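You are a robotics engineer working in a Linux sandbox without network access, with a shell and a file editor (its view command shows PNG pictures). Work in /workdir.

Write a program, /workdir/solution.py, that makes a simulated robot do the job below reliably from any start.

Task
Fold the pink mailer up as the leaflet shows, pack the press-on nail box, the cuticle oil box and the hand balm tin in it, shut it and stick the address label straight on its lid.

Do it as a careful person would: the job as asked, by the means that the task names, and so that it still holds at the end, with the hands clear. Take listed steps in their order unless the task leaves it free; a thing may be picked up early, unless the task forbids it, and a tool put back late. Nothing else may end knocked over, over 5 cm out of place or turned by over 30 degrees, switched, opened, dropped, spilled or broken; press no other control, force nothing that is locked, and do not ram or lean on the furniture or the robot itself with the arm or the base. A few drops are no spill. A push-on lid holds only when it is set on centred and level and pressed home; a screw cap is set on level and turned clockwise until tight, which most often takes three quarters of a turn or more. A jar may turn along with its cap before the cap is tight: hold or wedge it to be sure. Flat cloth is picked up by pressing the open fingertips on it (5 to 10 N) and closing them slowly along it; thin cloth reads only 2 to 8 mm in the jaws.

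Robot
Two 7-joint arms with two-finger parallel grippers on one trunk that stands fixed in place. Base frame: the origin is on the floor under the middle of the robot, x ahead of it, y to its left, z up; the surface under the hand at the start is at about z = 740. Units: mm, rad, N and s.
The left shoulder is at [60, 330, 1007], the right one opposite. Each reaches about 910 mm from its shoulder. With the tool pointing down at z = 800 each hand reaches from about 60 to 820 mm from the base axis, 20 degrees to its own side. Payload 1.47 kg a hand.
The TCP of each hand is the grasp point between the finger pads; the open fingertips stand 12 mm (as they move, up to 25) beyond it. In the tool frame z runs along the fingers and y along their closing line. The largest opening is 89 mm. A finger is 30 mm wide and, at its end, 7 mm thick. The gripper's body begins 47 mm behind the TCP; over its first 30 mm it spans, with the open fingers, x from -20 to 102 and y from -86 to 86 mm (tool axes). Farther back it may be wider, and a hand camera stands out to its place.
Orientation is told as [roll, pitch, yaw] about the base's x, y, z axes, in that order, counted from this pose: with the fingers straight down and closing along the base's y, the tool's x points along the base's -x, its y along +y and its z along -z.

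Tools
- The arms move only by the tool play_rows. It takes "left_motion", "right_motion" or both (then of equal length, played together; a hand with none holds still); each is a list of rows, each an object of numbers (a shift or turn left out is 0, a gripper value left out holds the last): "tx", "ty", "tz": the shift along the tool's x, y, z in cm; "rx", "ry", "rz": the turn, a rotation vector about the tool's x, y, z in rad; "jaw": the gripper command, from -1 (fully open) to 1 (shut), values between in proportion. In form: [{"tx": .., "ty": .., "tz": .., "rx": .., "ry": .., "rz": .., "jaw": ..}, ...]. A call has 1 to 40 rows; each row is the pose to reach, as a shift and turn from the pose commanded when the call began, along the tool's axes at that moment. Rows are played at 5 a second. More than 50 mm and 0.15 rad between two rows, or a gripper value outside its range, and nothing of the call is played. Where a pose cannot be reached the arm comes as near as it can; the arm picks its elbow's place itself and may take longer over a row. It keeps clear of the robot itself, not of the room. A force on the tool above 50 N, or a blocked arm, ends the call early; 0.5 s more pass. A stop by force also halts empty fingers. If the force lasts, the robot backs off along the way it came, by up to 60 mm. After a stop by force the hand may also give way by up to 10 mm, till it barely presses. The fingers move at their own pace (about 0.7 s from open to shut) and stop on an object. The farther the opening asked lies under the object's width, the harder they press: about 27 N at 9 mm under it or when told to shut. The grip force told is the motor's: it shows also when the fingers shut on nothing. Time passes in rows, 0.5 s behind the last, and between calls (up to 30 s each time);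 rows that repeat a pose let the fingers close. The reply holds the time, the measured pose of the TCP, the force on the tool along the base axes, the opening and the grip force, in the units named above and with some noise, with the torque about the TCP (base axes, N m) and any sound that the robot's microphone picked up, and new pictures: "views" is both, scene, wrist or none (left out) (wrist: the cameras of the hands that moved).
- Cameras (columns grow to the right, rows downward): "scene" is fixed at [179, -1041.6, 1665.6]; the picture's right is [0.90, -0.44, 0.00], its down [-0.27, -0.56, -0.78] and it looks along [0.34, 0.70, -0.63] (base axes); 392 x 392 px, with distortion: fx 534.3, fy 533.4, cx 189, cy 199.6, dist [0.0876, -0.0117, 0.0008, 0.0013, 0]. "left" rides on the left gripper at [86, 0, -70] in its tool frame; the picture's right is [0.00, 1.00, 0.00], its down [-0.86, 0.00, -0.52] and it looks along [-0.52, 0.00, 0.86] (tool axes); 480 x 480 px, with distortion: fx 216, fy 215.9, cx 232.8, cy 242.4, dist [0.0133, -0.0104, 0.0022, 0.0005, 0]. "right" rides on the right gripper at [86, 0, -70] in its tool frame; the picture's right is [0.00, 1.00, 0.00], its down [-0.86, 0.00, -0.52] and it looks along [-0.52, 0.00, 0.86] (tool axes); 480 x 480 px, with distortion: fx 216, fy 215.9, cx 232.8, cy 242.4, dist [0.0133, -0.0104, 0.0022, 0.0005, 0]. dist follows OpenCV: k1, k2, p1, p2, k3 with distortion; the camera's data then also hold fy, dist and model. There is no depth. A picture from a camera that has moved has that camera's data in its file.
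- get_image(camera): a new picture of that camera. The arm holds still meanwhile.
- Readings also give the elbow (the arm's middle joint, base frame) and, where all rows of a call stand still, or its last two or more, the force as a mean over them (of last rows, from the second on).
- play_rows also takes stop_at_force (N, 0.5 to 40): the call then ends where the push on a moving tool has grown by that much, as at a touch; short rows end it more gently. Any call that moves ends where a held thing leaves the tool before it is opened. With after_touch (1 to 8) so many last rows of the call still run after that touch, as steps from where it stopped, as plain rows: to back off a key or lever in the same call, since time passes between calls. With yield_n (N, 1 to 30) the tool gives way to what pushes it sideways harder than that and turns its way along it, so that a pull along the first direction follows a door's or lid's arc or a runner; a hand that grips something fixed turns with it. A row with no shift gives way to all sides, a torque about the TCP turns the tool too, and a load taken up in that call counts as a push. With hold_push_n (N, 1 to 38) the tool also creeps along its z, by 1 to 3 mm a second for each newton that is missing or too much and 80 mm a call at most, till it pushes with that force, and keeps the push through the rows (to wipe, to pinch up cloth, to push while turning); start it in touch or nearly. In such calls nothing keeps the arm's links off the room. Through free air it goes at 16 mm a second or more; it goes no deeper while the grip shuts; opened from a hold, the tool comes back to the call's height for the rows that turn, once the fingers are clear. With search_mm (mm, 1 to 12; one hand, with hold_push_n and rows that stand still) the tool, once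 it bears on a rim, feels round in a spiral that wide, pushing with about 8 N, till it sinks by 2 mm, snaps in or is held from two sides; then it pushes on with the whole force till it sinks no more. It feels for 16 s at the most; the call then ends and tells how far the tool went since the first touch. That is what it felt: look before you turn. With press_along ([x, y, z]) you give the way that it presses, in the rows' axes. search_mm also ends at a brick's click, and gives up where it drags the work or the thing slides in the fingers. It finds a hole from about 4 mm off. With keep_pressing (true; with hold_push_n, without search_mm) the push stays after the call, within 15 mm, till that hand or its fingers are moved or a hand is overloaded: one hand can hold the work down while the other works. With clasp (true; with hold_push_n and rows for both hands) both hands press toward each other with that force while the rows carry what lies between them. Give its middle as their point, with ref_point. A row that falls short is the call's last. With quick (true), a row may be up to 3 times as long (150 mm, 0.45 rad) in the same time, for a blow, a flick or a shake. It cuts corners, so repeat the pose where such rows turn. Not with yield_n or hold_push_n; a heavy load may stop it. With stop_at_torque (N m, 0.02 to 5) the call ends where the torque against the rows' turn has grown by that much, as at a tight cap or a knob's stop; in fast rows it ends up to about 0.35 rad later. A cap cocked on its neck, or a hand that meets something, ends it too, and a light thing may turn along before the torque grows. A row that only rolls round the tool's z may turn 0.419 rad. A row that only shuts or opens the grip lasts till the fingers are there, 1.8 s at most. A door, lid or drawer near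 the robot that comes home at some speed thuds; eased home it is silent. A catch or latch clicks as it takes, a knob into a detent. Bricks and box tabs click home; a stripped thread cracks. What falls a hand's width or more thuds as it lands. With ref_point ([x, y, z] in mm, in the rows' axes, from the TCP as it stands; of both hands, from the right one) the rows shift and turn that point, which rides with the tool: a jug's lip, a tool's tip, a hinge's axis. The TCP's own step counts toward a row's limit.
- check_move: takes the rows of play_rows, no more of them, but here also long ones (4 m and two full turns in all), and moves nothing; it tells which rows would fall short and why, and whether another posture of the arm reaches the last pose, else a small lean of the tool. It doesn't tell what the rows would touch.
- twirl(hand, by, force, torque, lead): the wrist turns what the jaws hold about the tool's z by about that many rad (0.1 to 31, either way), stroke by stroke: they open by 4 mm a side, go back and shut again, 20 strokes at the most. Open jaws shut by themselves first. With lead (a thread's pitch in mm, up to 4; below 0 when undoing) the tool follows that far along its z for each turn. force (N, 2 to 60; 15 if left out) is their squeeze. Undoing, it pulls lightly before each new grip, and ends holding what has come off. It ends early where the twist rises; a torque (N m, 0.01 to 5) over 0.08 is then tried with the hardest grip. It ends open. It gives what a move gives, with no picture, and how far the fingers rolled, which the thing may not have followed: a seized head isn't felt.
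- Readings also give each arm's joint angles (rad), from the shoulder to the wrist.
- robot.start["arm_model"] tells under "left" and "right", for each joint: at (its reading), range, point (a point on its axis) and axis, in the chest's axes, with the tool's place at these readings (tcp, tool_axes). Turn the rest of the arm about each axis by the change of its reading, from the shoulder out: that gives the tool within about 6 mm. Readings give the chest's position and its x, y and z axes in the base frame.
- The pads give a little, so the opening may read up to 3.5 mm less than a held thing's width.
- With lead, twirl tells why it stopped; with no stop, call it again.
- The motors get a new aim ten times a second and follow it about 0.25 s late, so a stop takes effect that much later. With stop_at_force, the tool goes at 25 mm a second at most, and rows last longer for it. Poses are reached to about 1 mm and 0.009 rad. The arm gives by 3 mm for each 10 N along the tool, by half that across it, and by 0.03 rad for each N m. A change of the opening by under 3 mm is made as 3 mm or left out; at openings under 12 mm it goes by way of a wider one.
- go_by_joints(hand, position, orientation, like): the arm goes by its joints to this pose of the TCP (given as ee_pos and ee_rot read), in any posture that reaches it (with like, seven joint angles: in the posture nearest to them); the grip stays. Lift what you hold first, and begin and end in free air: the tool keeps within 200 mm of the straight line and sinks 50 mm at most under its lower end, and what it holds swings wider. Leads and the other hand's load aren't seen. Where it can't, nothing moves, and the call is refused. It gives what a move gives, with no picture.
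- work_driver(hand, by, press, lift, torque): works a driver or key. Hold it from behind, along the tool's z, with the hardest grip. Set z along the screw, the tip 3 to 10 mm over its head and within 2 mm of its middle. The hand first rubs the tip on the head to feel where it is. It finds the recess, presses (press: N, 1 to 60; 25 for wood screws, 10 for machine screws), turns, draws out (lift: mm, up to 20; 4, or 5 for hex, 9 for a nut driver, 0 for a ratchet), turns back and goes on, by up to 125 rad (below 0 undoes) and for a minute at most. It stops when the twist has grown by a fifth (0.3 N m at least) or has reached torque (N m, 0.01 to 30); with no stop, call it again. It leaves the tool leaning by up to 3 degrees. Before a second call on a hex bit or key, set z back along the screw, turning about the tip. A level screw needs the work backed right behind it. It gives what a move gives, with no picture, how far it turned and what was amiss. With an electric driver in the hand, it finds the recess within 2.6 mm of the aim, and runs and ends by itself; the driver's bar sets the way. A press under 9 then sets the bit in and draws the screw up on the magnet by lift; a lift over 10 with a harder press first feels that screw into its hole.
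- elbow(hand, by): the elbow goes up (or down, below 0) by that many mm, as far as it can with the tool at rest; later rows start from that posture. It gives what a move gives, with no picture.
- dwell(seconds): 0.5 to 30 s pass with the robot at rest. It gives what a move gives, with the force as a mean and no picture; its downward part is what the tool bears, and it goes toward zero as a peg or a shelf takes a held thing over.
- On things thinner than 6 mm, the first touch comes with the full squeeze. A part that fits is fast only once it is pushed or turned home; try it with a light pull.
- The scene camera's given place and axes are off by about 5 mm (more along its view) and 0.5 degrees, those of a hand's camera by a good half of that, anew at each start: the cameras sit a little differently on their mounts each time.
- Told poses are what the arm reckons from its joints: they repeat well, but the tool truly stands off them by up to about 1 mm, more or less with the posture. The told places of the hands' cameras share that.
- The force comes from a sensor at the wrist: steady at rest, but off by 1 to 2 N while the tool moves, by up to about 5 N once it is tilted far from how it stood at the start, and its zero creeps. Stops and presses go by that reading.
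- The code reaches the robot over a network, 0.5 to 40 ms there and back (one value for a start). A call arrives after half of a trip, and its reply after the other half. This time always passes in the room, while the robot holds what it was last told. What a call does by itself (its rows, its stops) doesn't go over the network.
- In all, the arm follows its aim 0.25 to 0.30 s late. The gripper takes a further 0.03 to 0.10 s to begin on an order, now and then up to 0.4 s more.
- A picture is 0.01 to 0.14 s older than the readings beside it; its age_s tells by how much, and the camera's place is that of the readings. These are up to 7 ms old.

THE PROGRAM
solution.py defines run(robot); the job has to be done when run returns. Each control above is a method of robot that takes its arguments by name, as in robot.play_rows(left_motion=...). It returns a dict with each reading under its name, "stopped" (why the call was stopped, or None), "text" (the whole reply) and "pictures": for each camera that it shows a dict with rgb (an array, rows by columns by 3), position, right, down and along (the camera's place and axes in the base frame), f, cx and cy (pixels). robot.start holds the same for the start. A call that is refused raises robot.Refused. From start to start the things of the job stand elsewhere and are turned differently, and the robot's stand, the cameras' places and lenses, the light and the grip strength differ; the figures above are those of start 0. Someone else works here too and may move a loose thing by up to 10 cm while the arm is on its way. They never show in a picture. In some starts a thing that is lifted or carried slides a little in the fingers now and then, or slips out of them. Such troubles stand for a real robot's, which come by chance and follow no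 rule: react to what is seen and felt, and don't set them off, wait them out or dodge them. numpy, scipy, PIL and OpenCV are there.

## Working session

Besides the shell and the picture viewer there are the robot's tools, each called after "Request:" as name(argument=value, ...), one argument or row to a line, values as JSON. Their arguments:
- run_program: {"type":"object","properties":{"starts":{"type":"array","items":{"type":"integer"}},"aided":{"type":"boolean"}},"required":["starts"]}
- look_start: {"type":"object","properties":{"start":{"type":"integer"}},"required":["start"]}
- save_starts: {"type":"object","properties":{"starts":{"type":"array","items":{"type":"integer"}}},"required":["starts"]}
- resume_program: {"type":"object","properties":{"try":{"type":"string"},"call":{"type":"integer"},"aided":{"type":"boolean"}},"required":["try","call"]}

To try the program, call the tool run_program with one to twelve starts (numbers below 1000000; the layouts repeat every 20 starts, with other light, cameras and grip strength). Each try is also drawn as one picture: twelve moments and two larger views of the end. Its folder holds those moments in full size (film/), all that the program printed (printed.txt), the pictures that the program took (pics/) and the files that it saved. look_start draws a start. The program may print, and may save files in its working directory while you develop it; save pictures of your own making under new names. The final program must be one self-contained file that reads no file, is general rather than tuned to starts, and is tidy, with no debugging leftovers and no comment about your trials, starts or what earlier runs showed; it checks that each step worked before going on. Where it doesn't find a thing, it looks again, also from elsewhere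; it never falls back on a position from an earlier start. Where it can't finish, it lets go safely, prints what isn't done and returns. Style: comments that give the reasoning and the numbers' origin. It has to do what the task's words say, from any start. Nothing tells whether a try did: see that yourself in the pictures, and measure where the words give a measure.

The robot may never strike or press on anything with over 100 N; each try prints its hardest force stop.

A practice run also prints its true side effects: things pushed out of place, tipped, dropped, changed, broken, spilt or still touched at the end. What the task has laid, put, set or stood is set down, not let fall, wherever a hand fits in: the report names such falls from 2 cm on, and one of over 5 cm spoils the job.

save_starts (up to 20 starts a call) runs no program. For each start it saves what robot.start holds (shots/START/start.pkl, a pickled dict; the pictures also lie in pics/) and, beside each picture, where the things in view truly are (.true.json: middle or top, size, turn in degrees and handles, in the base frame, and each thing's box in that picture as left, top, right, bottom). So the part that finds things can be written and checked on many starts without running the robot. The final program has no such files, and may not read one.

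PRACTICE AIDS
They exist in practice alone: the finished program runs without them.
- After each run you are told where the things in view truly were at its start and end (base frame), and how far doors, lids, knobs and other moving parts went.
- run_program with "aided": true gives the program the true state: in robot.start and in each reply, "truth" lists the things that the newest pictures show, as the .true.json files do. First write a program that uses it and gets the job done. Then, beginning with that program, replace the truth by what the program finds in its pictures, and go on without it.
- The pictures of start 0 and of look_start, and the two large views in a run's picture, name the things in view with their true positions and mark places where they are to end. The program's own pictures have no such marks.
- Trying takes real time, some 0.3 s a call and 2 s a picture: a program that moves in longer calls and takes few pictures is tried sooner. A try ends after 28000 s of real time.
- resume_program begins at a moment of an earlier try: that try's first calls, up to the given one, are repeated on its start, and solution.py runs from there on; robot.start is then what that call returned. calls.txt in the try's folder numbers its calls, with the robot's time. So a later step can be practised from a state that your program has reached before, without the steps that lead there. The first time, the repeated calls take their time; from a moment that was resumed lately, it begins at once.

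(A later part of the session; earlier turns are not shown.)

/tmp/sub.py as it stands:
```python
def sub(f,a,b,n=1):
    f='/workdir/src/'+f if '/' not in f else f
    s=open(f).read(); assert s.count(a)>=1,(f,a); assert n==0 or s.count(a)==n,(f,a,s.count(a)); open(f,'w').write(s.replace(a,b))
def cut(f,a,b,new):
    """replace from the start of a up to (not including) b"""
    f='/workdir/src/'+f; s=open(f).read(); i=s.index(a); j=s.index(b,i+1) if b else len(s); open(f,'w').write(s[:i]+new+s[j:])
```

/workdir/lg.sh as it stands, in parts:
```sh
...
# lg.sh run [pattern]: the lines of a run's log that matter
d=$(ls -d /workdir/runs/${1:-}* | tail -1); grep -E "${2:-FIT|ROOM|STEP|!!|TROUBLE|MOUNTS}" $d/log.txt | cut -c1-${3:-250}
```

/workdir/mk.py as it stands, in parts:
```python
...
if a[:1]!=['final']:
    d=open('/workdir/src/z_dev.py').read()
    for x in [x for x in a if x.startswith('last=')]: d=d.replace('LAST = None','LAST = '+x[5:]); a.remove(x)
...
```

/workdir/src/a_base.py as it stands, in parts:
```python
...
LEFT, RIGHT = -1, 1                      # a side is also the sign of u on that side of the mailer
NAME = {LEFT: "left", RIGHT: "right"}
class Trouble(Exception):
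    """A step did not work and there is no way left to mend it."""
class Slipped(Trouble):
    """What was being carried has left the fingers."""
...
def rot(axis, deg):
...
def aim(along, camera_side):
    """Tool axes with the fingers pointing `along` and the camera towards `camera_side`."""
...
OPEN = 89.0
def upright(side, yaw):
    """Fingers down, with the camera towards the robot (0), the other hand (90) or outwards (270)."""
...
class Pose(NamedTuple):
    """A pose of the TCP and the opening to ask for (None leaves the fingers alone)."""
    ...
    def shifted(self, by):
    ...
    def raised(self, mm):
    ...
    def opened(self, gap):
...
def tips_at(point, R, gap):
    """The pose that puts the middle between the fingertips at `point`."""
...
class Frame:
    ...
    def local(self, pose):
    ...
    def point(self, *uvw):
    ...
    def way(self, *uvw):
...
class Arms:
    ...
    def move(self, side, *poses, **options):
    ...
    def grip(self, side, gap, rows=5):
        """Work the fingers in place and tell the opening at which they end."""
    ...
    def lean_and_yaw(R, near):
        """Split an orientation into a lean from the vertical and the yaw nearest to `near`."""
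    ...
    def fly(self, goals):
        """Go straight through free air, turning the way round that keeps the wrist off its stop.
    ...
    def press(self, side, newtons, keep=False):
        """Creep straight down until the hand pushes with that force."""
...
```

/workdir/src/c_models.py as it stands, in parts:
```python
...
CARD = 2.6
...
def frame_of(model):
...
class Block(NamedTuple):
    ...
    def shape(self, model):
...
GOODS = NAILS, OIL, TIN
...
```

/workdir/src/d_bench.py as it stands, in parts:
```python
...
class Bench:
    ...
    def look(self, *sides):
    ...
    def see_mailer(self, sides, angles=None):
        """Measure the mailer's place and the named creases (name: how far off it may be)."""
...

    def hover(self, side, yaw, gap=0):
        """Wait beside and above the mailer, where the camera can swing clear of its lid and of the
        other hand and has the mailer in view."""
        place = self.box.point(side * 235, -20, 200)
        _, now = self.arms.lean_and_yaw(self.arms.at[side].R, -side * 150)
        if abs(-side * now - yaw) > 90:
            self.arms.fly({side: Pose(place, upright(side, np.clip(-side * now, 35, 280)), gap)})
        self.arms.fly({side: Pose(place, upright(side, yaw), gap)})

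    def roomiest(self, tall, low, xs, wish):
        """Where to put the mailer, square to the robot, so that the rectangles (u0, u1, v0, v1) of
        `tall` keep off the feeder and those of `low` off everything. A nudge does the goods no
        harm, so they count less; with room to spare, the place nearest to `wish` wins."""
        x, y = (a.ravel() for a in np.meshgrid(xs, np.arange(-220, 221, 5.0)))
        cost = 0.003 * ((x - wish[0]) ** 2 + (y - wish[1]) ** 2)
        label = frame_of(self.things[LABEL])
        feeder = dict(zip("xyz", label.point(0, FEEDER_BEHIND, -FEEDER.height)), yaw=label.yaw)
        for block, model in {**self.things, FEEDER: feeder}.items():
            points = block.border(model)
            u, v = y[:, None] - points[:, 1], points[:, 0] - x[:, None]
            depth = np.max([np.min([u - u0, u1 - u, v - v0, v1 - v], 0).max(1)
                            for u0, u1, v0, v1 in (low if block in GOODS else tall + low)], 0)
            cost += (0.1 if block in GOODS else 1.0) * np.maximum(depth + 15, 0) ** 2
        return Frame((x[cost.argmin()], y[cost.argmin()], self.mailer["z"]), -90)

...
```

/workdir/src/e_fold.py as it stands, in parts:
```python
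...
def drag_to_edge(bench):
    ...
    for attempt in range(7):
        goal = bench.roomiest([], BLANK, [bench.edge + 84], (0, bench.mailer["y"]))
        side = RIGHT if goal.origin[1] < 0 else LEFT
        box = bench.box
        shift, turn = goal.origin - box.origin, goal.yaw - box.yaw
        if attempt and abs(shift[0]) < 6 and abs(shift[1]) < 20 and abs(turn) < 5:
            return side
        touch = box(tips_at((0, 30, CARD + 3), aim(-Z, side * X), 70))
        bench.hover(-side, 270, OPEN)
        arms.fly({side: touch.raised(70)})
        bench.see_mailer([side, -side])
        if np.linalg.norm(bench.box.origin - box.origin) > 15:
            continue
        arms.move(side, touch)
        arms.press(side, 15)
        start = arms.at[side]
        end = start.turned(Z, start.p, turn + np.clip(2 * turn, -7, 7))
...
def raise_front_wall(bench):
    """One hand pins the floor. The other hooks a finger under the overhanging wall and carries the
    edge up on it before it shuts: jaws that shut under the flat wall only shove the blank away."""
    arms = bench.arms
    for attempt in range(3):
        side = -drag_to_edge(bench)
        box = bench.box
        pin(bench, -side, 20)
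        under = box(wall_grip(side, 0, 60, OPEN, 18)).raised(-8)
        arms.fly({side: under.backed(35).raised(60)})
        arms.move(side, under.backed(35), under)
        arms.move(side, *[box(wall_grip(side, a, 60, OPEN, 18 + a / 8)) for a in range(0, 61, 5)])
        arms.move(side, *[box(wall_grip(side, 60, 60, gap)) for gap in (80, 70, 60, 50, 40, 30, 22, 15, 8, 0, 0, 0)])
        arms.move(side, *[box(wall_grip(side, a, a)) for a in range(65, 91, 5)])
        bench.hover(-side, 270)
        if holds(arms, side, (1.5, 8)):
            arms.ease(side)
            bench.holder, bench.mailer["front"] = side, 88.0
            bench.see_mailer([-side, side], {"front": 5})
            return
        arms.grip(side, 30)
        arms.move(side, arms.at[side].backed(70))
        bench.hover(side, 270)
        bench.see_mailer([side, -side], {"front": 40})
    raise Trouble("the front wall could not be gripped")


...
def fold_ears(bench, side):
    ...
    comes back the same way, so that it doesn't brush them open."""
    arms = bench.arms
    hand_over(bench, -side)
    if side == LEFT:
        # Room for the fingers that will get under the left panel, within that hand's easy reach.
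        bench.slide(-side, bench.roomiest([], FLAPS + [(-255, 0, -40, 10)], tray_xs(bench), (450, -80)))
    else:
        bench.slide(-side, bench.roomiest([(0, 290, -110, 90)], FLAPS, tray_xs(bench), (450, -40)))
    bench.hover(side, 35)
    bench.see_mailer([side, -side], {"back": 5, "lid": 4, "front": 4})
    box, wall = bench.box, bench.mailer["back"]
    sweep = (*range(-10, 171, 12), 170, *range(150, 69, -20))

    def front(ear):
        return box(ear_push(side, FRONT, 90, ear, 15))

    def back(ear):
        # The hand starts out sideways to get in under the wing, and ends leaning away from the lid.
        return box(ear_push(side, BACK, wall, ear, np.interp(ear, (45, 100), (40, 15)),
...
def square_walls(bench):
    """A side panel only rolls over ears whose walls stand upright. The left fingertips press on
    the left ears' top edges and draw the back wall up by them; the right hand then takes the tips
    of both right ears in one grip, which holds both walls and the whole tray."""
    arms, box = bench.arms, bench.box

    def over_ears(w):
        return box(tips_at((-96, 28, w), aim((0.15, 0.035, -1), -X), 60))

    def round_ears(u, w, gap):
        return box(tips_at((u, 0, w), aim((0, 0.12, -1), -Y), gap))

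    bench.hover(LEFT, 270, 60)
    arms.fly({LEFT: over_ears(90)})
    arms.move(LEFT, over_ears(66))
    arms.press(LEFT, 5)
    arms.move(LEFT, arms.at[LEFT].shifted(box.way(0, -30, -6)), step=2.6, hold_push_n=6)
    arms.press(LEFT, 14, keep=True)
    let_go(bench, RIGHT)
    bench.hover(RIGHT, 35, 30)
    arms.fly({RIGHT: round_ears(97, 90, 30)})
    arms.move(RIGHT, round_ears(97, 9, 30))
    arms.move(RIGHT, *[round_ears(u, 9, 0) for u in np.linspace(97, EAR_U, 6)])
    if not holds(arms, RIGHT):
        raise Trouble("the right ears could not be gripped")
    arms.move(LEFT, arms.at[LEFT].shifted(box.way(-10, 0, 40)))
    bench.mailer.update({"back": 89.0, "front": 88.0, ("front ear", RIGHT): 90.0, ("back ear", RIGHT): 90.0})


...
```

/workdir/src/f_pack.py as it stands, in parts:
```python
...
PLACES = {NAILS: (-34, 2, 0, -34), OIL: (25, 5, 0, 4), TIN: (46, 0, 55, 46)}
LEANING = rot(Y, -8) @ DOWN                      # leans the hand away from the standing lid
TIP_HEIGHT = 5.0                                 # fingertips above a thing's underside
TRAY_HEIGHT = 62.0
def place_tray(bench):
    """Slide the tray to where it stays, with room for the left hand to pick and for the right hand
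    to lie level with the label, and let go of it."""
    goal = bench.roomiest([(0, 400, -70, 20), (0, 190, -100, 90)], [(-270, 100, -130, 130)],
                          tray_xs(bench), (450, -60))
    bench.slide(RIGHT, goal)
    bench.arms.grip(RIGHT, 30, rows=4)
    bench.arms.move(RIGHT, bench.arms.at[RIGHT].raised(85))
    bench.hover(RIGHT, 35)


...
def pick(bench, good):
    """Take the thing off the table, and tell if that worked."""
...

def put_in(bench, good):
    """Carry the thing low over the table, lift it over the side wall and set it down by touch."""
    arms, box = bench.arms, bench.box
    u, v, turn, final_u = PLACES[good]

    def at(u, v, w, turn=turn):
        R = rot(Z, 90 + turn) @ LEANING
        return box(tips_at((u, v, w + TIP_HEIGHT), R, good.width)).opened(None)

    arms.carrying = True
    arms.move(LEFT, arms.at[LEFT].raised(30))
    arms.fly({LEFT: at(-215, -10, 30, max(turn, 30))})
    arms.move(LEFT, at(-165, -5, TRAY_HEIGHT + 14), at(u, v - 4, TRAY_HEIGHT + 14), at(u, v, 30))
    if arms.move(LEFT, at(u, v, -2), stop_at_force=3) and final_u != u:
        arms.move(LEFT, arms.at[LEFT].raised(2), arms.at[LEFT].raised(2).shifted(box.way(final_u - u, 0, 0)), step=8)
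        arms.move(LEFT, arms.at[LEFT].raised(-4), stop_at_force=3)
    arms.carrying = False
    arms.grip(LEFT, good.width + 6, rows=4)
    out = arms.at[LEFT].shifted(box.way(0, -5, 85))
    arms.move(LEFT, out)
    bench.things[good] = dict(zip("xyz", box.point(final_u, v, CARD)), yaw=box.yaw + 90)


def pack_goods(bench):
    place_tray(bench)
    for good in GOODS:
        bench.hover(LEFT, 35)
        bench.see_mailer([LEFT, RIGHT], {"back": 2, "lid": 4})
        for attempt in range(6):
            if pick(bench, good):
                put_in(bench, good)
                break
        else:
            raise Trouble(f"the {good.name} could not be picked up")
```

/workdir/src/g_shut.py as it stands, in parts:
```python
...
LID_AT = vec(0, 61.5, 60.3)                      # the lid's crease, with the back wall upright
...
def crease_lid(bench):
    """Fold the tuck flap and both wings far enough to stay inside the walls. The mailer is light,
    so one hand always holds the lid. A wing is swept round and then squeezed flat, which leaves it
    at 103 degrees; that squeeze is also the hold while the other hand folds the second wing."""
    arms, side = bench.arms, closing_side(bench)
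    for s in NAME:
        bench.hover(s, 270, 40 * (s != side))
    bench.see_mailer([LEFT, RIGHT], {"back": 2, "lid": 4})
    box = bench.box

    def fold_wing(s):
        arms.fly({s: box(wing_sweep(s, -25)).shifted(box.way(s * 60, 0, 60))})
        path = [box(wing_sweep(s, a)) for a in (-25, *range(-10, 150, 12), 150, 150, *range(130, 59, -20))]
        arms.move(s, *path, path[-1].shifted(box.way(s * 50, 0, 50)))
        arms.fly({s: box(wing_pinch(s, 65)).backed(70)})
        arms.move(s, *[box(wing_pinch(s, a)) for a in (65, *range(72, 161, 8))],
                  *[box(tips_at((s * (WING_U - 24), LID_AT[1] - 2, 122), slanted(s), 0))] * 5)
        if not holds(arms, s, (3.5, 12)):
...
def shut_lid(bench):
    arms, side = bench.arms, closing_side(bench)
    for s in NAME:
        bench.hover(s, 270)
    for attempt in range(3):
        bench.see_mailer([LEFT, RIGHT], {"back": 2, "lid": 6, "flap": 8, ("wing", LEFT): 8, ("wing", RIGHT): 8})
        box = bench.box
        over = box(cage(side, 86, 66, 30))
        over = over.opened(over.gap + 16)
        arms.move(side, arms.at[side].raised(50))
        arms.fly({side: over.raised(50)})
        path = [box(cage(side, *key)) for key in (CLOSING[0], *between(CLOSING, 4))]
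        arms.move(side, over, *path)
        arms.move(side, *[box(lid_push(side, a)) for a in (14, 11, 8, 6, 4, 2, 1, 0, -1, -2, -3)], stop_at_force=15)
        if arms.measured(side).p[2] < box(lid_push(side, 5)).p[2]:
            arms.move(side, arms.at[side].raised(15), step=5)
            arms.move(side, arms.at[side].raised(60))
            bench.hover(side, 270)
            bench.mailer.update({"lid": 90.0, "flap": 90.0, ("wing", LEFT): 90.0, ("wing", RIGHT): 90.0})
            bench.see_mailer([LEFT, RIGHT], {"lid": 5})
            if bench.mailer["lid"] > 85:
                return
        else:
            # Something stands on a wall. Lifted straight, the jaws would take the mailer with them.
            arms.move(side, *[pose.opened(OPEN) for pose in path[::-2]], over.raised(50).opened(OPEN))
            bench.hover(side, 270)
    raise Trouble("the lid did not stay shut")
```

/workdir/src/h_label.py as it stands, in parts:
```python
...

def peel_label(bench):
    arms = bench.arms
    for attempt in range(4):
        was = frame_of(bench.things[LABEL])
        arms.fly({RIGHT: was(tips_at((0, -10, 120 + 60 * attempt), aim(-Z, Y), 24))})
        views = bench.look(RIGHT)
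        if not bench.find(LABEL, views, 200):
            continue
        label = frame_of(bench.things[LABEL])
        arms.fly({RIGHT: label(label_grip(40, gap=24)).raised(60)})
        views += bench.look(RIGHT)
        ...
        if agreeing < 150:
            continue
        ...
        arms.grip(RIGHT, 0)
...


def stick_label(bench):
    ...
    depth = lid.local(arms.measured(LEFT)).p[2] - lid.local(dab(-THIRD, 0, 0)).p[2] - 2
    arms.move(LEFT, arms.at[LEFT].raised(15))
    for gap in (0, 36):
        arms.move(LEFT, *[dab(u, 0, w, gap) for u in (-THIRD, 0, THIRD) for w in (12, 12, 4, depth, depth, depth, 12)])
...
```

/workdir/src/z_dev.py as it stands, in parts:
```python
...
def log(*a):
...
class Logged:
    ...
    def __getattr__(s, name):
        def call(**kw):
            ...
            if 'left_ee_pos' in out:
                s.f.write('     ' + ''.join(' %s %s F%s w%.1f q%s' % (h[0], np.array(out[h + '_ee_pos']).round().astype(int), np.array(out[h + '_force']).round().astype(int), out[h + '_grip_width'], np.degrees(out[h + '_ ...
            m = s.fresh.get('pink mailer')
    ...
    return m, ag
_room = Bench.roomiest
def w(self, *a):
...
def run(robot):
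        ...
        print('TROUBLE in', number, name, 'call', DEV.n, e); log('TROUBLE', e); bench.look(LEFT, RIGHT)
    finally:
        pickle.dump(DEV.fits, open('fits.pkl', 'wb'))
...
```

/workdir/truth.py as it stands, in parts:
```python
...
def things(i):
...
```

```bash
cd /workdir && python3 - <<'E'
exec(open('/tmp/sub.py').read())
cut('d_bench.py','    def hover','    def roomiest','''    def hover(self, side, yaw, gap=OPEN, out=235):
        """Wait above the table, `out` from the mailer's middle. The wrist turns at 235 mm, where
        the camera swings clear of the lid and of the other hand."""
        _, now = self.arms.lean_and_yaw(self.arms.at[side].R, -side * 150)
        stops = [(235, np.clip(-side * now, 25, 280)), (235, yaw)] if abs(-side * now - yaw) > 90 else []
        for u, turn in dict.fromkeys(stops + [(out, yaw)]):
            self.arms.fly({side: Pose(self.box.point(side * u, -20, 210), upright(side, turn), gap)})

    def inspect(self, side, yaw, angles):
        """Bring that hand's camera close and measure the mailer with both cameras."""
        self.hover(side, yaw, out=140)
        return self.see_mailer([side, -side], angles)

''')
sub('e_fold.py','bench.hover(-side, 270, OPEN)','bench.hover(-side, 270)')
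sub('e_fold.py','''    bench.hover(-side, 270)
    bench.see_mailer([-side, side], {"back": 10, "lid": 4, "front": 4})''','''    bench.inspect(-side, 270, {"back": 10, "lid": 4, "front": 4})''')
sub('e_fold.py','''    bench.hover(side, 35)
    bench.see_mailer([side, -side], {"back": 5, "lid": 4, "front": 4})
''','''    bench.inspect(side, 25, {"back": 5, "lid": 4, "front": 4})
''')
sub('e_fold.py','''    bench.hover(side, 35)
    bench.see_mailer([side, -side], {"back": 5, "lid": 4, "front": 4, ("front ear", side): 8, ("back ear", side): 8})''',
'''    bench.inspect(side, 25, {"back": 5, "lid": 4, "front": 4, ("front ear", side): 8, ("back ear", side): 8})''')
sub('e_fold.py','''    bench.hover(side, 35)
    bench.see_mailer([side, -side], {"back": 3, "lid": 4, "front": 3})''','''    bench.inspect(side, 25, {"back": 3, "lid": 4, "front": 3})''')
sub('e_fold.py','bench.hover(RIGHT, 35, 30)','bench.hover(RIGHT, 25, 30)')
sub('f_pack.py','    bench.hover(RIGHT, 35)\n','    bench.hover(RIGHT, 270)\n')
cut('f_pack.py','def put_in',None,'''def put_in(bench, good):
    """Carry the thing low over the table and round the lid, lift it over the side wall and set it
    down by touch. A look just before that shows whether it has slid in the fingers."""
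    arms, box = bench.arms, bench.box
    u, v, turn, final_u = PLACES[good]

    def at(u, v, w, turn=turn):
        R = rot(Z, 90 + turn) @ LEANING
        return box(tips_at((u, v, w + TIP_HEIGHT), R, good.width)).opened(None)

    arms.carrying = True
    lifted = arms.at[LEFT].raised(30)
    arms.move(LEFT, lifted, lifted.shifted(box.way(min(-260 - box.local(lifted).p[0], 0), 0, 0)))
    arms.fly({LEFT: at(-260, -10, 30, max(turn, 30))})
    over = TRAY_HEIGHT + 20
    arms.move(LEFT, at(-175, -5, over), at(u, v - 4, over), at(u, v, 50))
    meant = dict(zip("xyz", box.point(u, v, 50)), yaw=box.yaw + 90 + turn)
    seen, score = search(bench.look(LEFT), good.shape, meant, good.colour, meant["z"] + good.height, 45,
                         [meant["yaw"]], cell=1.5)
    if score < 0.2:
        raise Slipped()
    along = frame_of(meant).R[:, 0]
    slid = along * (along @ (frame_of(seen).origin - frame_of(meant).origin))
    arms.move(LEFT, at(u, v, 42).shifted(-slid))
    if arms.move(LEFT, at(u, v, -2).shifted(-slid), stop_at_force=3) and final_u != u:
        arms.move(LEFT, arms.at[LEFT].raised(2), arms.at[LEFT].raised(2).shifted(box.way(final_u - u, 0, 0)), step=8)
        arms.move(LEFT, arms.at[LEFT].raised(-4), stop_at_force=3)
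    arms.carrying = False
    arms.grip(LEFT, good.width + 6, rows=4)
    arms.move(LEFT, arms.at[LEFT].shifted(box.way(0, -5, 85)))


def packed(bench, good, views):
    """Is the thing seen inside the tray?"""
    middle = dict(zip("xyz", bench.box.point(0, 0, CARD)), yaw=0.0)
    seen, score = search(views, good.shape, middle, good.colour, middle["z"] + good.height, 80,
                         [0] if good.round else range(-90, 90, 10), cell=2)
    u, v, _ = bench.box.R.T @ (frame_of(seen).origin - bench.box.origin)
    inside = score > 0.25 and abs(u) < 80 and abs(v) < 50
    if inside:
        bench.things[good] = seen
    return inside


def pack_goods(bench):
    arms, angles = bench.arms, {"back": 2, "lid": 4}
    place_tray(bench)
    bench.inspect(LEFT, 25, angles)
    for good in GOODS:
        for attempt in range(7):
            bench.hover(LEFT, 25) if bench.box.local(arms.at[LEFT]).p[0] > -200 else None
            if not pick(bench, good):
                continue
            try:
                put_in(bench, good)
            except Slipped:
                arms.carrying = False
                bench.things[good].update(zip("xy", arms.at[LEFT].p))
                arms.move(LEFT, arms.at[LEFT].raised(90))
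            if packed(bench, good, bench.inspect(LEFT, 25, angles)[:1]):
                break
        else:
            raise Trouble(f"the {good.name} could not be packed")
''')
sub('f_pack.py','''            bench.hover(LEFT, 25) if bench.box.local(arms.at[LEFT]).p[0] > -200 else None
''','''            if attempt == 0 or arms.at[LEFT].p[2] > bench.box.origin[2] + 200:
                bench.hover(LEFT, 25)
''')
sub('g_shut.py','''    for s in NAME:
        bench.hover(s, 270, 40 * (s != side))
    bench.see_mailer([LEFT, RIGHT], {"back": 2, "lid": 4})
''','''    bench.hover(LEFT, 270)
    bench.inspect(side, 270, {"back": 2, "lid": 4})
''')
sub('g_shut.py','''    for s in NAME:
        bench.hover(s, 270)
    for attempt in range(3):
        bench.see_mailer([LEFT, RIGHT], {"back": 2, "lid": 6, "flap": 8, ("wing", LEFT): 8, ("wing", RIGHT): 8})
''','''    for s in NAME:
        bench.hover(s, 270)
    for attempt in range(3):
        bench.inspect(side, 270, {"back": 2, "lid": 6, "flap": 8, ("wing", LEFT): 8, ("wing", RIGHT): 8})
''')
sub('g_shut.py','''            arms.move(side, arms.at[side].raised(60))
            bench.hover(side, 270)
''','''            home = box(tips_at((side * 10, -35, LID_AT[2] + 12), aim(-Z, side * X), 0))
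            arms.move(side, arms.at[side].raised(20), home.raised(15), home.raised(15), home.raised(15), home)
            arms.press(side, 8)
            arms.move(side, arms.at[side].raised(10), step=1.5)
            arms.move(side, arms.at[side].raised(60))
''')
sub('g_shut.py','''            bench.see_mailer([LEFT, RIGHT], {"lid": 5})''','''            bench.inspect(side, 270, {"lid": 5})''')
sub('h_label.py','''    arms.move(LEFT, arms.at[LEFT].raised(15))
''','''    arms.move(LEFT, arms.at[LEFT].raised(10), step=1.5)
''')
sub('h_label.py','''    peel_label(bench)
    box = bench.box
''','''    bench.hover(LEFT, 270)
    peel_label(bench)
    box = bench.box
''')
sub('z_dev.py',"""' %s %s F%s w%.1f q%s' % (h[0],""","""' %s %s F%s w%.1f/%.0f q%s' % (h[0],""")
sub('z_dev.py',"""out[h + '_grip_width'], np""","""out[h + '_grip_width'], out[h + '_finger_force'], np""")
sub('z_dev.py',"""_room = Bench""","""_search = search
def search(views, shape, model, *a, **k):
    m, sc = _search(views, shape, model, *a, **k)
    name = 'pink mailer' if shape is mailer_shape else shape.__self__.name; t = DEV.truth.get(name)
    log('SEARCH', name, 'score %.2f' % sc, 'moved', np.array([m['x'] - model['x'], m['y'] - model['y']]), 'ERR', t and np.array([m['x'] - t['centre'][0], m['y'] - t['centre'][1], (m['yaw'] - t['yaw'] + 90) % 180 - 90]), t and (t['centre'], t.get('tilt')))
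    return m, sc
_room = Bench""")
sub('z_dev.py',"""    finally:""","""    except Exception as e:
        print('CRASH in', number, name, traceback.format_exc()[-600:])
    finally:""")
E
sed -i 's/FIT|ROOM/FIT|SEARCH|ROOM/' lg.sh; python3 mk.py
```

```text
(no output)
```

Request:
run_program(
  starts=[1,3,7,19],
  aided=true,
)

```text
start 1: the program ran to its end; ended at 93 s after 101 calls; force stops 0; side effects: none; picture: runs/063_start1/film.png
truly, at the start (base frame, mm): pink mailer middle [591.0, -167.0, 741.0], turned -109.0 degrees; press-on nail box middle [573.0, 176.0, 748.0], turned 54.0 degrees; pink mailer inside top [595.0, -168.0, 743.0], turned -109.0 degrees; cuticle oil box middle [668.0, 158.0, 750.0], turned -67.0 degrees; hand balm tin middle [765.0, 102.0, 749.0], turned -95.0 degrees; address label middle [614.0, -435.0, 815.0], turned -96.0 degrees; pink mailer left front ear middle [549.0, -23.0, 741.0], turned to -0.0 degrees (shut 90.0, open 0.0); pink mailer left inner wall middle [656.0, 16.0, 741.0], turned to 0.0 degrees (shut 90.0, open 0.0); pink mailer left wall top middle [645.0, -15.0, 741.0], turned to 0.0 degrees (shut 90.0, open 0.0); pink mailer right front ear middle [469.0, -252.0, 741.0], turned to -0.0 degrees (shut 90.0, open 0.0); pink mailer left outer wall middle [634.0, -46.0, 741.0], turned to -0.0 degrees (shut 90.0, open 0.0); pink mailer front wall middle [508.0, -137.0, 741.0], turned to 0.0 degrees (shut 90.0, open 0.0); pink mailer right outer wall middle [549.0, -287.0, 741.0], turned to -0.0 degrees (shut 90.0, open 0.0); pink mailer right wall top middle [538.0, -318.0, 741.0], turned to 0.0 degrees (shut 90.0, open 0.0); pink mailer right inner wall middle [527.0, -349.0,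 741.0], turned to 0.0 degrees (shut 90.0, open 0.0); pink mailer left back ear middle [714.0, -81.0, 741.0], turned to 0.0 degrees (shut 90.0, open 0.0)
truly, at the end (base frame, mm): pink mailer middle [518.0, -112.0, 741.0], turned -101.0 degrees; press-on nail box middle [573.0, 176.0, 748.0], turned 54.0 degrees; pink mailer inside top [522.0, -113.0, 743.0], turned -101.0 degrees; cuticle oil box middle [668.0, 158.0, 750.0], turned -67.0 degrees; hand balm tin middle [765.0, 102.0, 749.0], turned -95.0 degrees; address label middle [614.0, -435.0, 815.0], turned -96.0 degrees; pink mailer back wall middle [605.0, -128.0, 741.0], turned to -0.0 degrees (shut 90.0, open 0.0); pink mailer front wall middle [431.0, -96.0, 742.0], turned to 0.0 degrees (shut 90.0, open 0.0); pink mailer left outer wall middle [541.0, 14.0, 742.0], turned to 0.0 degrees (shut 90.0, open 0.0); pink mailer left back ear middle [626.0, -9.0, 742.0], turned to 0.0 degrees (shut 90.0, open 0.0); pink mailer right outer wall middle [495.0, -238.0, 742.0], turned to 0.1 degrees (shut 90.0, open 0.0); pink mailer right back ear middle [582.0, -247.0, 742.0], turned to 0.0 degrees (shut 90.0, open 0.0); pink mailer lid middle [691.0, -144.0, 741.0], turned to 0.0 degrees (shut 90.0, open 0.0); pink mailer left inner wall middle [553.0, 78.0, 742.0], turned to -0.0 degrees (shut 90.0, open 0.0); pink mailer left wall top middle [547.0, 46.0, 742.0], turned to -0.0 degrees (shut 90.0, open 0.0); pink mailer left front ear middle [454.0, 23.0, 742.0], turned to 0.0 degrees (shut 90.0, open 0.0)
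truly, parts that move: pink mailer left front ear turns from 90 (shut) to 0 (open) degrees: -0 at the start, -0 to -0 on the way, 0 at the end; pink mailer left inner wall turns from 90 (shut) to 0 (open) degrees: 0 at the start, 0 to 0 on the way, -0 at the end; pink mailer left wall top turns from 90 (shut) to 0 (open) degrees: 0 at the start, 0 to 0 on the way, -0 at the end; pink mailer right front ear turns from 90 (shut) to 0 (open) degrees: -0 at the start, -0 to -0 on the way, 0 at the end; pink mailer left outer wall turns from 90 (shut) to 0 (open) degrees: -0 at the start, -0 to 0.1 on the way, 0 at the end; pink mailer front wall turns from 90 (shut) to 0 (open) degrees: 0 at the start, 0 to 0 on the way, 0 at the end; pink mailer right outer wall turns from 90 (shut) to 0 (open) degrees: -0 at the start, -0 to 0.1 on the way, 0.1 at the end; pink mailer right wall top turns from 90 (shut) to 0 (open) degrees: 0 at the start, 0 to 0 on the way, -0 at the end
TROUBLE in 1 raise the front wall call 99 the blank could not be slid to the table's edge

start 3: the program ran to its end; ended at 96 s after 68 calls; force stops 1, the hardest at 50 N; side effects: nail mailer front is still touched; picture: runs/063_start3/film.png
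truly, at the start (base frame, mm): pink mailer middle [553.0, 11.0, 741.0], turned -81.0 degrees; press-on nail box middle [516.0, 360.0, 748.0], turned -118.0 degrees; pink mailer inside top [557.0, 11.0, 743.0], turned -81.0 degrees; cuticle oil box middle [615.0, 373.0, 750.0], turned -75.0 degrees; hand balm tin middle [713.0, 284.0, 749.0], turned -83.0 degrees; address label middle [553.0, -314.0, 815.0], turned -61.0 degrees; pink mailer left inner wall middle [523.0, 201.0, 741.0], turned to 0.0 degrees (shut 90.0, open 0.0); pink mailer right front ear middle [486.0, -123.0, 741.0], turned to -0.0 degrees (shut 90.0, open 0.0); pink mailer front wall middle [466.0, -3.0, 741.0], turned to 0.0 degrees (shut 90.0, open 0.0); pink mailer left wall top middle [528.0, 169.0, 741.0], turned to 0.0 degrees (shut 90.0, open 0.0); pink mailer left outer wall middle [533.0, 137.0, 741.0], turned to -0.0 degrees (shut 90.0, open 0.0); pink mailer left back ear middle [620.0, 144.0, 741.0], turned to 0.0 degrees (shut 90.0, open 0.0); pink mailer right outer wall middle [573.0, -116.0, 741.0], turned to -0.0 degrees (shut 90.0, open 0.0); pink mailer right wall top middle [578.0, -148.0, 741.0], turned to 0.0 degrees (shut 90.0, open 0.0); pink mailer left front ear middle [448.0, 117.0, 741.0], turned to -0.0 degrees (shut 90.0, open 0.0); pink mailer right inner wall middle [583.0, -180.0, 741.0], turned to 0.0 degrees (shut 90.0, open 0.0)
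truly, at the end (base frame, mm): pink mailer middle [450.0, 56.0, 741.0], turned -90.0 degrees; press-on nail box middle [516.0, 360.0, 748.0], turned -118.0 degrees; pink mailer inside top [454.0, 56.0, 743.0], turned -90.0 degrees; cuticle oil box middle [615.0, 373.0, 750.0], turned -75.0 degrees; hand balm tin middle [713.0, 284.0, 749.0], turned -83.0 degrees; address label middle [553.0, -314.0, 815.0], turned -61.0 degrees; pink mailer front wall middle [380.0, 56.0, 769.0], turned to 68.5 degrees (shut 90.0, open 0.0); pink mailer left front ear middle [380.0, 177.0, 768.0], turned to -1.2 degrees (shut 90.0, open 0.0); pink mailer right front ear middle [381.0, -65.0, 768.0], turned to 0.0 degrees (shut 90.0, open 0.0); pink mailer left outer wall middle [450.0, 184.0, 742.0], turned to 0.5 degrees (shut 90.0, open 0.0); pink mailer right outer wall middle [450.0, -72.0, 742.0], turned to 0.1 degrees (shut 90.0, open 0.0); pink mailer left wall top middle [449.0, 217.0, 742.0], turned to 0.1 degrees (shut 90.0, open 0.0); pink mailer back wall middle [524.0, 57.0, 767.0], turned to 59.7 degrees (shut 90.0, open 0.0); pink mailer left back ear middle [523.0, 178.0, 766.0], turned to 0.3 degrees (shut 90.0, open 0.0); pink mailer right wall top middle [450.0, -104.0, 742.0], turned to -0.0 degrees (shut 90.0, open 0.0); pink mailer left inner wall middle [449.0, 250.0, 742.0], turned to 0.0 degrees (shut 90.0, open 0.0)
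truly, parts that move: pink mailer left inner wall turns from 90 (shut) to 0 (open) degrees: 0 at the start, 0 to 0 on the way, 0 at the end; pink mailer right front ear turns from 90 (shut) to 0 (open) degrees: -0 at the start, -0 to -0 on the way, 0 at the end; pink mailer front wall turns from 90 (shut) to 0 (open) degrees: 0 at the start, -48.4 to 71 on the way, 68.5 at the end; pink mailer left wall top turns from 90 (shut) to 0 (open) degrees: 0 at the start, 0 to 0.1 on the way, 0.1 at the end; pink mailer left outer wall turns from 90 (shut) to 0 (open) degrees: -0 at the start, -0.2 to 1 on the way, 0.5 at the end; pink mailer left back ear turns from 90 (shut) to 0 (open) degrees: 0 at the start, 0 to 0.7 on the way, 0.3 at the end; pink mailer right outer wall turns from 90 (shut) to 0 (open) degrees: -0 at the start, -2.3 to 0.1 on the way, 0.1 at the end; pink mailer right wall top turns from 90 (shut) to 0 (open) degrees: 0 at the start, 0 to 0 on the way, -0 at the end
TROUBLE in 3 fold the right ears in call 66 a move was stopped: stopped in row 2 (left hand): the force on the tool passed its limit at 50 N (the readings are from after the stop); the commanded pose is now the measured one

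start 7: the program ran to its end; ended at 90 s after 103 calls; force stops 0; side effects: none; picture: runs/063_start7/film.png
truly, at the start (base frame, mm): pink mailer middle [506.0, 24.0, 741.0], turned -70.0 degrees; press-on nail box middle [443.0, 340.0, 748.0], turned -18.0 degrees; pink mailer inside top [510.0, 26.0, 743.0], turned -70.0 degrees; cuticle oil box middle [549.0, 312.0, 750.0], turned 112.0 degrees; hand balm tin middle [639.0, 301.0, 749.0], turned -82.0 degrees; address label middle [531.0, -294.0, 815.0], turned -85.0 degrees; pink mailer right front ear middle [466.0, -120.0, 741.0], turned to -0.0 degrees (shut 90.0, open 0.0); pink mailer front wall middle [423.0, -7.0, 741.0], turned to 0.0 degrees (shut 90.0, open 0.0); pink mailer right outer wall middle [551.0, -96.0, 741.0], turned to -0.0 degrees (shut 90.0, open 0.0); pink mailer right wall top middle [562.0, -127.0, 741.0], turned to 0.0 degrees (shut 90.0, open 0.0); pink mailer right inner wall middle [573.0, -157.0, 741.0], turned to 0.0 degrees (shut 90.0, open 0.0); pink mailer right back ear middle [630.0, -59.0, 741.0], turned to 0.0 degrees (shut 90.0, open 0.0); pink mailer back wall middle [589.0, 55.0, 741.0], turned to -0.0 degrees (shut 90.0, open 0.0); pink mailer left front ear middle [382.0, 107.0, 741.0], turned to -0.0 degrees (shut 90.0, open 0.0); pink mailer left inner wall middle [439.0, 205.0, 741.0], turned to 0.0 degrees (shut 90.0, open 0.0); label feeder middle [582.0, -290.0, 777.0], turned -85.0 degrees
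truly, at the end (base frame, mm): pink mailer middle [417.0, -6.0, 742.0], turned -82.0 degrees; press-on nail box middle [443.0, 340.0, 748.0], turned -18.0 degrees; pink mailer inside top [421.0, -6.0, 743.0], turned -82.0 degrees; cuticle oil box middle [549.0, 312.0, 750.0], turned 112.0 degrees; hand balm tin middle [639.0, 301.0, 749.0], turned -82.0 degrees; address label middle [531.0, -294.0, 815.0], turned -85.0 degrees; pink mailer back wall middle [505.0, 6.0, 742.0], turned to 0.0 degrees (shut 90.0, open 0.0); pink mailer front wall middle [330.0, -19.0, 742.0], turned to 0.0 degrees (shut 90.0, open 0.0); pink mailer right outer wall middle [435.0, -133.0, 742.0], turned to 0.0 degrees (shut 90.0, open 0.0); pink mailer right back ear middle [521.0, -114.0, 742.0], turned to 0.1 degrees (shut 90.0, open 0.0); pink mailer left outer wall middle [400.0, 120.0, 742.0], turned to 0.0 degrees (shut 90.0, open 0.0); pink mailer left back ear middle [487.0, 126.0, 742.0], turned to 0.0 degrees (shut 90.0, open 0.0); pink mailer lid middle [591.0, 18.0, 742.0], turned to -0.0 degrees (shut 90.0, open 0.0); pink mailer left inner wall middle [391.0, 185.0, 742.0], turned to -0.0 degrees (shut 90.0, open 0.0); pink mailer right wall top middle [440.0, -166.0, 742.0], turned to -0.0 degrees (shut 90.0, open 0.0); pink mailer right front ear middle [348.0, -138.0, 742.0], turned to 0.0 degrees (shut 90.0, open 0.0)
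truly, parts that move: pink mailer right front ear turns from 90 (shut) to 0 (open) degrees: -0 at the start, -0 to -0 on the way, 0 at the end; pink mailer front wall turns from 90 (shut) to 0 (open) degrees: 0 at the start, 0 to 0 on the way, 0 at the end; pink mailer right outer wall turns from 90 (shut) to 0 (open) degrees: -0 at the start, -0 to 0.1 on the way, 0 at the end; pink mailer right wall top turns from 90 (shut) to 0 (open) degrees: 0 at the start, 0 to 0 on the way, -0 at the end; pink mailer right inner wall turns from 90 (shut) to 0 (open) degrees: 0 at the start, 0 to 0 on the way, -0 at the end; pink mailer right back ear turns from 90 (shut) to 0 (open) degrees: 0 at the start, 0 to 0.1 on the way, 0.1 at the end; pink mailer back wall turns from 90 (shut) to 0 (open) degrees: -0 at the start, -0 to -0 on the way, 0 at the end; pink mailer left front ear turns from 90 (shut) to 0 (open) degrees: -0 at the start, -0 to -0 on the way, 0 at the end
TROUBLE in 1 raise the front wall call 101 the blank could not be slid to the table's edge

start 19: the program ran to its end; ended at 111 s after 102 calls; force stops 0; side effects: none; picture: runs/063_start19/film.png
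truly, at the start (base frame, mm): pink mailer middle [507.0, -167.0, 741.0], turned -57.0 degrees; press-on nail box middle [451.0, 178.0, 748.0], turned 115.0 degrees; pink mailer inside top [510.0, -165.0, 743.0], turned -57.0 degrees; cuticle oil box middle [555.0, 234.0, 750.0], turned 9.0 degrees; hand balm tin middle [639.0, 122.0, 749.0], turned -96.0 degrees; address label middle [482.0, -438.0, 815.0], turned -100.0 degrees; pink mailer front wall middle [433.0, -216.0, 741.0], turned to 0.0 degrees (shut 90.0, open 0.0); pink mailer right front ear middle [500.0, -317.0, 741.0], turned to -0.0 degrees (shut 90.0, open 0.0); pink mailer left front ear middle [367.0, -114.0, 741.0], turned to -0.0 degrees (shut 90.0, open 0.0); pink mailer right outer wall middle [577.0, -275.0, 741.0], turned to -0.0 degrees (shut 90.0, open 0.0); pink mailer left outer wall middle [437.0, -60.0, 741.0], turned to -0.0 degrees (shut 90.0, open 0.0); label feeder middle [533.0, -446.0, 777.0], turned -100.0 degrees; pink mailer right wall top middle [595.0, -302.0, 741.0], turned to 0.0 degrees (shut 90.0, open 0.0); pink mailer left wall top middle [419.0, -33.0, 741.0], turned to 0.0 degrees (shut 90.0, open 0.0); pink mailer back wall middle [581.0, -119.0, 741.0], turned to -0.0 degrees (shut 90.0, open 0.0); pink mailer right inner wall middle [612.0, -329.0, 741.0], turned to 0.0 degrees (shut 90.0, open 0.0)
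truly, at the end (base frame, mm): pink mailer middle [430.0, -197.0, 742.0], turned -44.0 degrees; press-on nail box middle [451.0, 178.0, 748.0], turned 115.0 degrees; pink mailer inside top [433.0, -195.0, 743.0], turned -44.0 degrees; cuticle oil box middle [555.0, 234.0, 750.0], turned 9.0 degrees; hand balm tin middle [639.0, 122.0, 749.0], turned -96.0 degrees; address label middle [482.0, -438.0, 815.0], turned -100.0 degrees; pink mailer back wall middle [492.0, -133.0, 742.0], turned to -0.0 degrees (shut 90.0, open 0.0); pink mailer front wall middle [369.0, -261.0, 742.0], turned to 0.0 degrees (shut 90.0, open 0.0); pink mailer right outer wall middle [523.0, -286.0, 742.0], turned to 0.0 degrees (shut 90.0, open 0.0); pink mailer right back ear middle [578.0, -218.0, 742.0], turned to 0.1 degrees (shut 90.0, open 0.0); pink mailer left outer wall middle [338.0, -109.0, 742.0], turned to 0.0 degrees (shut 90.0, open 0.0); pink mailer right front ear middle [457.0, -344.0, 742.0], turned to 0.0 degrees (shut 90.0, open 0.0); pink mailer right wall top middle [546.0, -309.0, 742.0], turned to -0.0 degrees (shut 90.0, open 0.0); pink mailer left inner wall middle [291.0, -64.0, 742.0], turned to -0.0 degrees (shut 90.0, open 0.0); pink mailer left back ear middle [403.0, -51.0, 742.0], turned to 0.1 degrees (shut 90.0, open 0.0); pink mailer left front ear middle [282.0, -177.0, 742.0], turned to 0.0 degrees (shut 90.0, open 0.0)
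truly, parts that move: pink mailer front wall turns from 90 (shut) to 0 (open) degrees: 0 at the start, 0 to 0 on the way, 0 at the end; pink mailer right front ear turns from 90 (shut) to 0 (open) degrees: -0 at the start, -0 to -0 on the way, 0 at the end; pink mailer left front ear turns from 90 (shut) to 0 (open) degrees: -0 at the start, -0 to -0 on the way, 0 at the end; pink mailer right outer wall turns from 90 (shut) to 0 (open) degrees: -0 at the start, -0 to -0 on the way, 0 at the end; pink mailer left outer wall turns from 90 (shut) to 0 (open) degrees: -0 at the start, -0 to -0 on the way, 0 at the end; pink mailer right wall top turns from 90 (shut) to 0 (open) degrees: 0 at the start, 0 to 0 on the way, -0 at the end; pink mailer left wall top turns from 90 (shut) to 0 (open) degrees: 0 at the start, 0 to 0 on the way, 0 at the end; pink mailer back wall turns from 90 (shut) to 0 (open) degrees: -0 at the start, -0 to -0 on the way, -0 at the end
TROUBLE in 1 raise the front wall call 100 the blank could not be slid to the table's edge
```

```bash
cd /workdir && for s in 1 7 19; do echo "=== $s"; grep -E -A2 "drag_to_edge:[0-9]+ t=.*hold_push|MOUNTS" runs/063_start$s/log.txt | grep -v "^--" | cut -c1-200 | head -24; done
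```

```text
=== 1
MOUNTS {-1: array([-1.2,  0.4,  1.8,  0.1, -0. , -0.5]), 1: array([ 1.4,  1.9, -3.5,  0. ,  0.3,  0. ])} edge 430.5906234224776
==== STEP 1 raise the front wall call 15
ROOM [ 514.6 -145.   740.4]
#22 raise_front_wall:754/drag_to_edge:722 t=25.2  r12 hold_push_n=15 
      l [650  61 950] F[0 0 0] w88.7/0 q[ 36  39 -18  66  12  77 109] r [ 544 -145  760] F[ 4 -4 15] w72.4/6 q[ 79  53 -65 114  61  54  66]
      T (540 -139 741 -104 0) 
#34 raise_front_wall:754/drag_to_edge:722 t=37.9  r6 hold_push_n=15 
      l [575  96 950] F[0 0 0] w88.7/0 q[ 41  20 -20  95   7  66 109] r [ 543 -136  760] F[ 4 -4 13] w72.4/5 q[ 79  52 -63 114  60  54  68]
      T (524 -128 741 -102 0) 
#46 raise_front_wall:754/drag_to_edge:722 t=49.1  r5 hold_push_n=15 
      l [551 108 950] F[0 0 0] w88.7/0 q[ 43  15 -20 102   6  64 110] r [ 545 -122  759] F[ 3 -3 12] w72.4/5 q[ 78  53 -62 111  59  55  70]
      T (520 -122 741 -102 0) 
#58 raise_front_wall:754/drag_to_edge:722 t=59.4  r5 hold_push_n=15 
      l [546 113 950] F[0 0 0] w88.7/0 q[ 43  13 -21 104   5  63 110] r [ 545 -114  759] F[ 2 -2 12] w72.4/4 q[ 78  52 -61 111  58  54  71]
      T (519 -118 741 -101 0) 
#70 raise_front_wall:754/drag_to_edge:722 t=69.4  r4 hold_push_n=15 
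      l [545 117 950] F[0 0 0] w88.7/0 q[ 43  13 -21 105   5  63 110] r [ 544 -115  759] F[ 2 -2 12] w72.4/5 q[ 78  51 -60 111  57  53  72]
      T (519 -117 741 -101 0) 
#82 raise_front_wall:754/drag_to_edge:722 t=79.4  r5 hold_push_n=15 
      l [543 118 950] F[0 0 0] w88.7/0 q[ 43  12 -21 105   5  63 110] r [ 546 -109  759] F[-1 -2 13] w72.4/5 q[ 76  51 -59 109  55  54  73]
      T (519 -113 741 -101 0) 
#94 raise_front_wall:754/drag_to_edge:722 t=89.3  r4 hold_push_n=15 
      l [544 122 950] F[0 0 0] w88.7/0 q[ 42  12 -21 105   5  63 110] r [ 544 -110  759] F[ 0 -2 13] w72.4/5 q[ 77  50 -58 111  55  52  74]
      T (519 -112 741 -101 0) 
=== 7
MOUNTS {-1: array([-0.4, -2.1, -7.1,  0.1, -0.1,  0.5]), 1: array([ 1.2, -0.6,  1.7,  0.1, -0.2,  0.1])} edge 332.1564714607739
==== STEP 1 raise the front wall call 15
ROOM [416.2  25.  739.9]
#22 raise_front_wall:754/drag_to_edge:722 t=24.5  l13 hold_push_n=15 !! stopped in row 13 (left hand): the held thing left the tool; the commanded pose is now the measured one
      l [453  29 761] F[0 1 3] w70.7/0 q[102  57 -71 119  67  58  84] r [ 569 -202  950] F[0 0 0] w88.7/0 q[ 17  11  -3 106   1  63 104]
      T (437 14 741 -79 0) 
#23 raise_front_wall:754/drag_to_edge:722 t=25.2  l1 hold_push_n=15 
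      l [443  25 761] F[ 2  2 10] w72.4/3 q[103  56 -70 120  66  58  80] r [ 569 -202  950] F[0 0 0] w88.7/0 q[ 17  11  -3 106   1  63 104]
      T (433 11 741 -80 0) 
#35 raise_front_wall:754/drag_to_edge:722 t=35.9  l5 hold_push_n=15 
      l [445   9 759] F[ 3  4 14] w74.1/6 q[102  56 -69 117  65  57  82] r [ 453 -225  950] F[0 0 0] w88.7/0 q[ 17 -11  -2 131  -1  59 105]
      T (424 6 741 -81 0) 
#47 raise_front_wall:754/drag_to_edge:722 t=45.8  l4 hold_push_n=15 !! stopped in row 4 (left hand): the held thing left the tool; the commanded pose is now the measured one
      l [447   2 762] F[ 1 -1  2] w70.4/0 q[102  55 -68 116  64  57  87] r [ 440 -231  950] F[0 0 0] w88.7/0 q[ 17 -14  -2 134  -1  59 105]
      T (420 1 741 -81 0) 
#48 raise_front_wall:754/drag_to_edge:722 t=46.5  l1 hold_push_n=15 
      l [445   2 761] F[2 2 9] w72.1/4 q[101  55 -67 116  63  57  84] r [ 440 -231  950] F[0 0 0] w88.7/0 q[ 17 -14  -2 134  -1  59 105]
      T (420 1 741 -81 0) 
#60 raise_front_wall:754/drag_to_edge:722 t=56.1  l3 hold_push_n=15 
      l [447  -8 759] F[ 0  1 12] w73.4/4 q[100  55 -66 114  62  57  85] r [ 434 -235  950] F[0 0 0] w88.7/0 q[ 17 -15  -2 135  -1  60 105]
      T (420 -2 741 -82 0) 
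#72 raise_front_wall:754/drag_to_edge:722 t=65.9  l3 hold_push_n=15 
      l [444  -5 760] F[ 0  1 12] w72.8/4 q[100  54 -66 115  61  56  86] r [ 433 -237  950] F[0 0 0] w88.7/0 q[ 16 -15  -2 136  -1  60 105]
      T (419 -2 741 -82 0) 
=== 19
MOUNTS {-1: array([ 1.8, -1.3,  0.6, -0. ,  0.2, -0.1]), 1: array([-3.3, -0.7,  1.6,  0.1,  0.1,  0.2])} edge 330.72420474635817
==== STEP 1 raise the front wall call 16
ROOM [ 414.7 -170.   739.6]
#23 raise_front_wall:754/drag_to_edge:722 t=34.1  r13 hold_push_n=15 
      l [361  19 950] F[0 0 0] w88.9/0 q[ 33  -6  12 127   1  59 135] r [ 442 -168  760] F[ 1  4 18] w72.4/5 q[101  53 -77 136  70  55  72]
      T (453 -184 741 -51 0) 
#35 raise_front_wall:754/drag_to_edge:722 t=46.2  r10 hold_push_n=15 
      l [285 -15 950] F[0 0 0] w88.9/0 q[ 37 -10  19 131   4  59 144] r [ 443 -186  760] F[ 4  4 11] w72.8/5 q[ 94  38 -70 138  59  42  75]
      T (442 -189 741 -48 0) 
#47 raise_front_wall:754/drag_to_edge:722 t=58.1  r9 hold_push_n=15 
      l [266 -31 950] F[0 0 0] w88.9/0 q[ 39 -10  21 130   4  59 147] r [ 445 -193  759] F[ 3  3 12] w72.4/5 q[ 90  33 -66 139  54  38  78]
      T (439 -191 741 -47 0) 
#59 raise_front_wall:754/drag_to_edge:722 t=70.7  r10 hold_push_n=15 
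      l [261 -35 950] F[0 0 0] w88.9/0 q[ 39 -10  21 130   4  59 148] r [ 445 -193  759] F[ 3  4 12] w72.8/5 q[ 87  30 -63 139  50  36  81]
      T (437 -193 741 -46 0) 
#71 raise_front_wall:754/drag_to_edge:722 t=82.8  r10 hold_push_n=15 
      l [257 -38 950] F[0 0 0] w88.9/0 q[ 39 -10  22 129   4  59 149] r [ 446 -198  759] F[ 4  4 12] w72.8/4 q[ 85  28 -62 140  48  34  81]
      T (435 -194 741 -45 0) 
#83 raise_front_wall:754/drag_to_edge:722 t=95.3  r10 hold_push_n=15 
      l [252 -42 950] F[0 0 0] w88.9/0 q[ 39  -9  22 129   4  59 149] r [ 446 -199  758] F[ 3  3 12] w72.4/5 q[ 83  28 -61 140  46  34  82]
      T (433 -196 741 -45 0) 
#95 raise_front_wall:754/drag_to_edge:722 t=107.4  r10 hold_push_n=15 
      l [250 -45 950] F[0 0 0] w88.9/0 q[ 40  -9  23 129   4  59 150] r [ 446 -200  758] F[ 3  3 10] w71.9/4 q[ 83  27 -60 140  46  33  82]
      T (431 -197 741 -44 0) 
```

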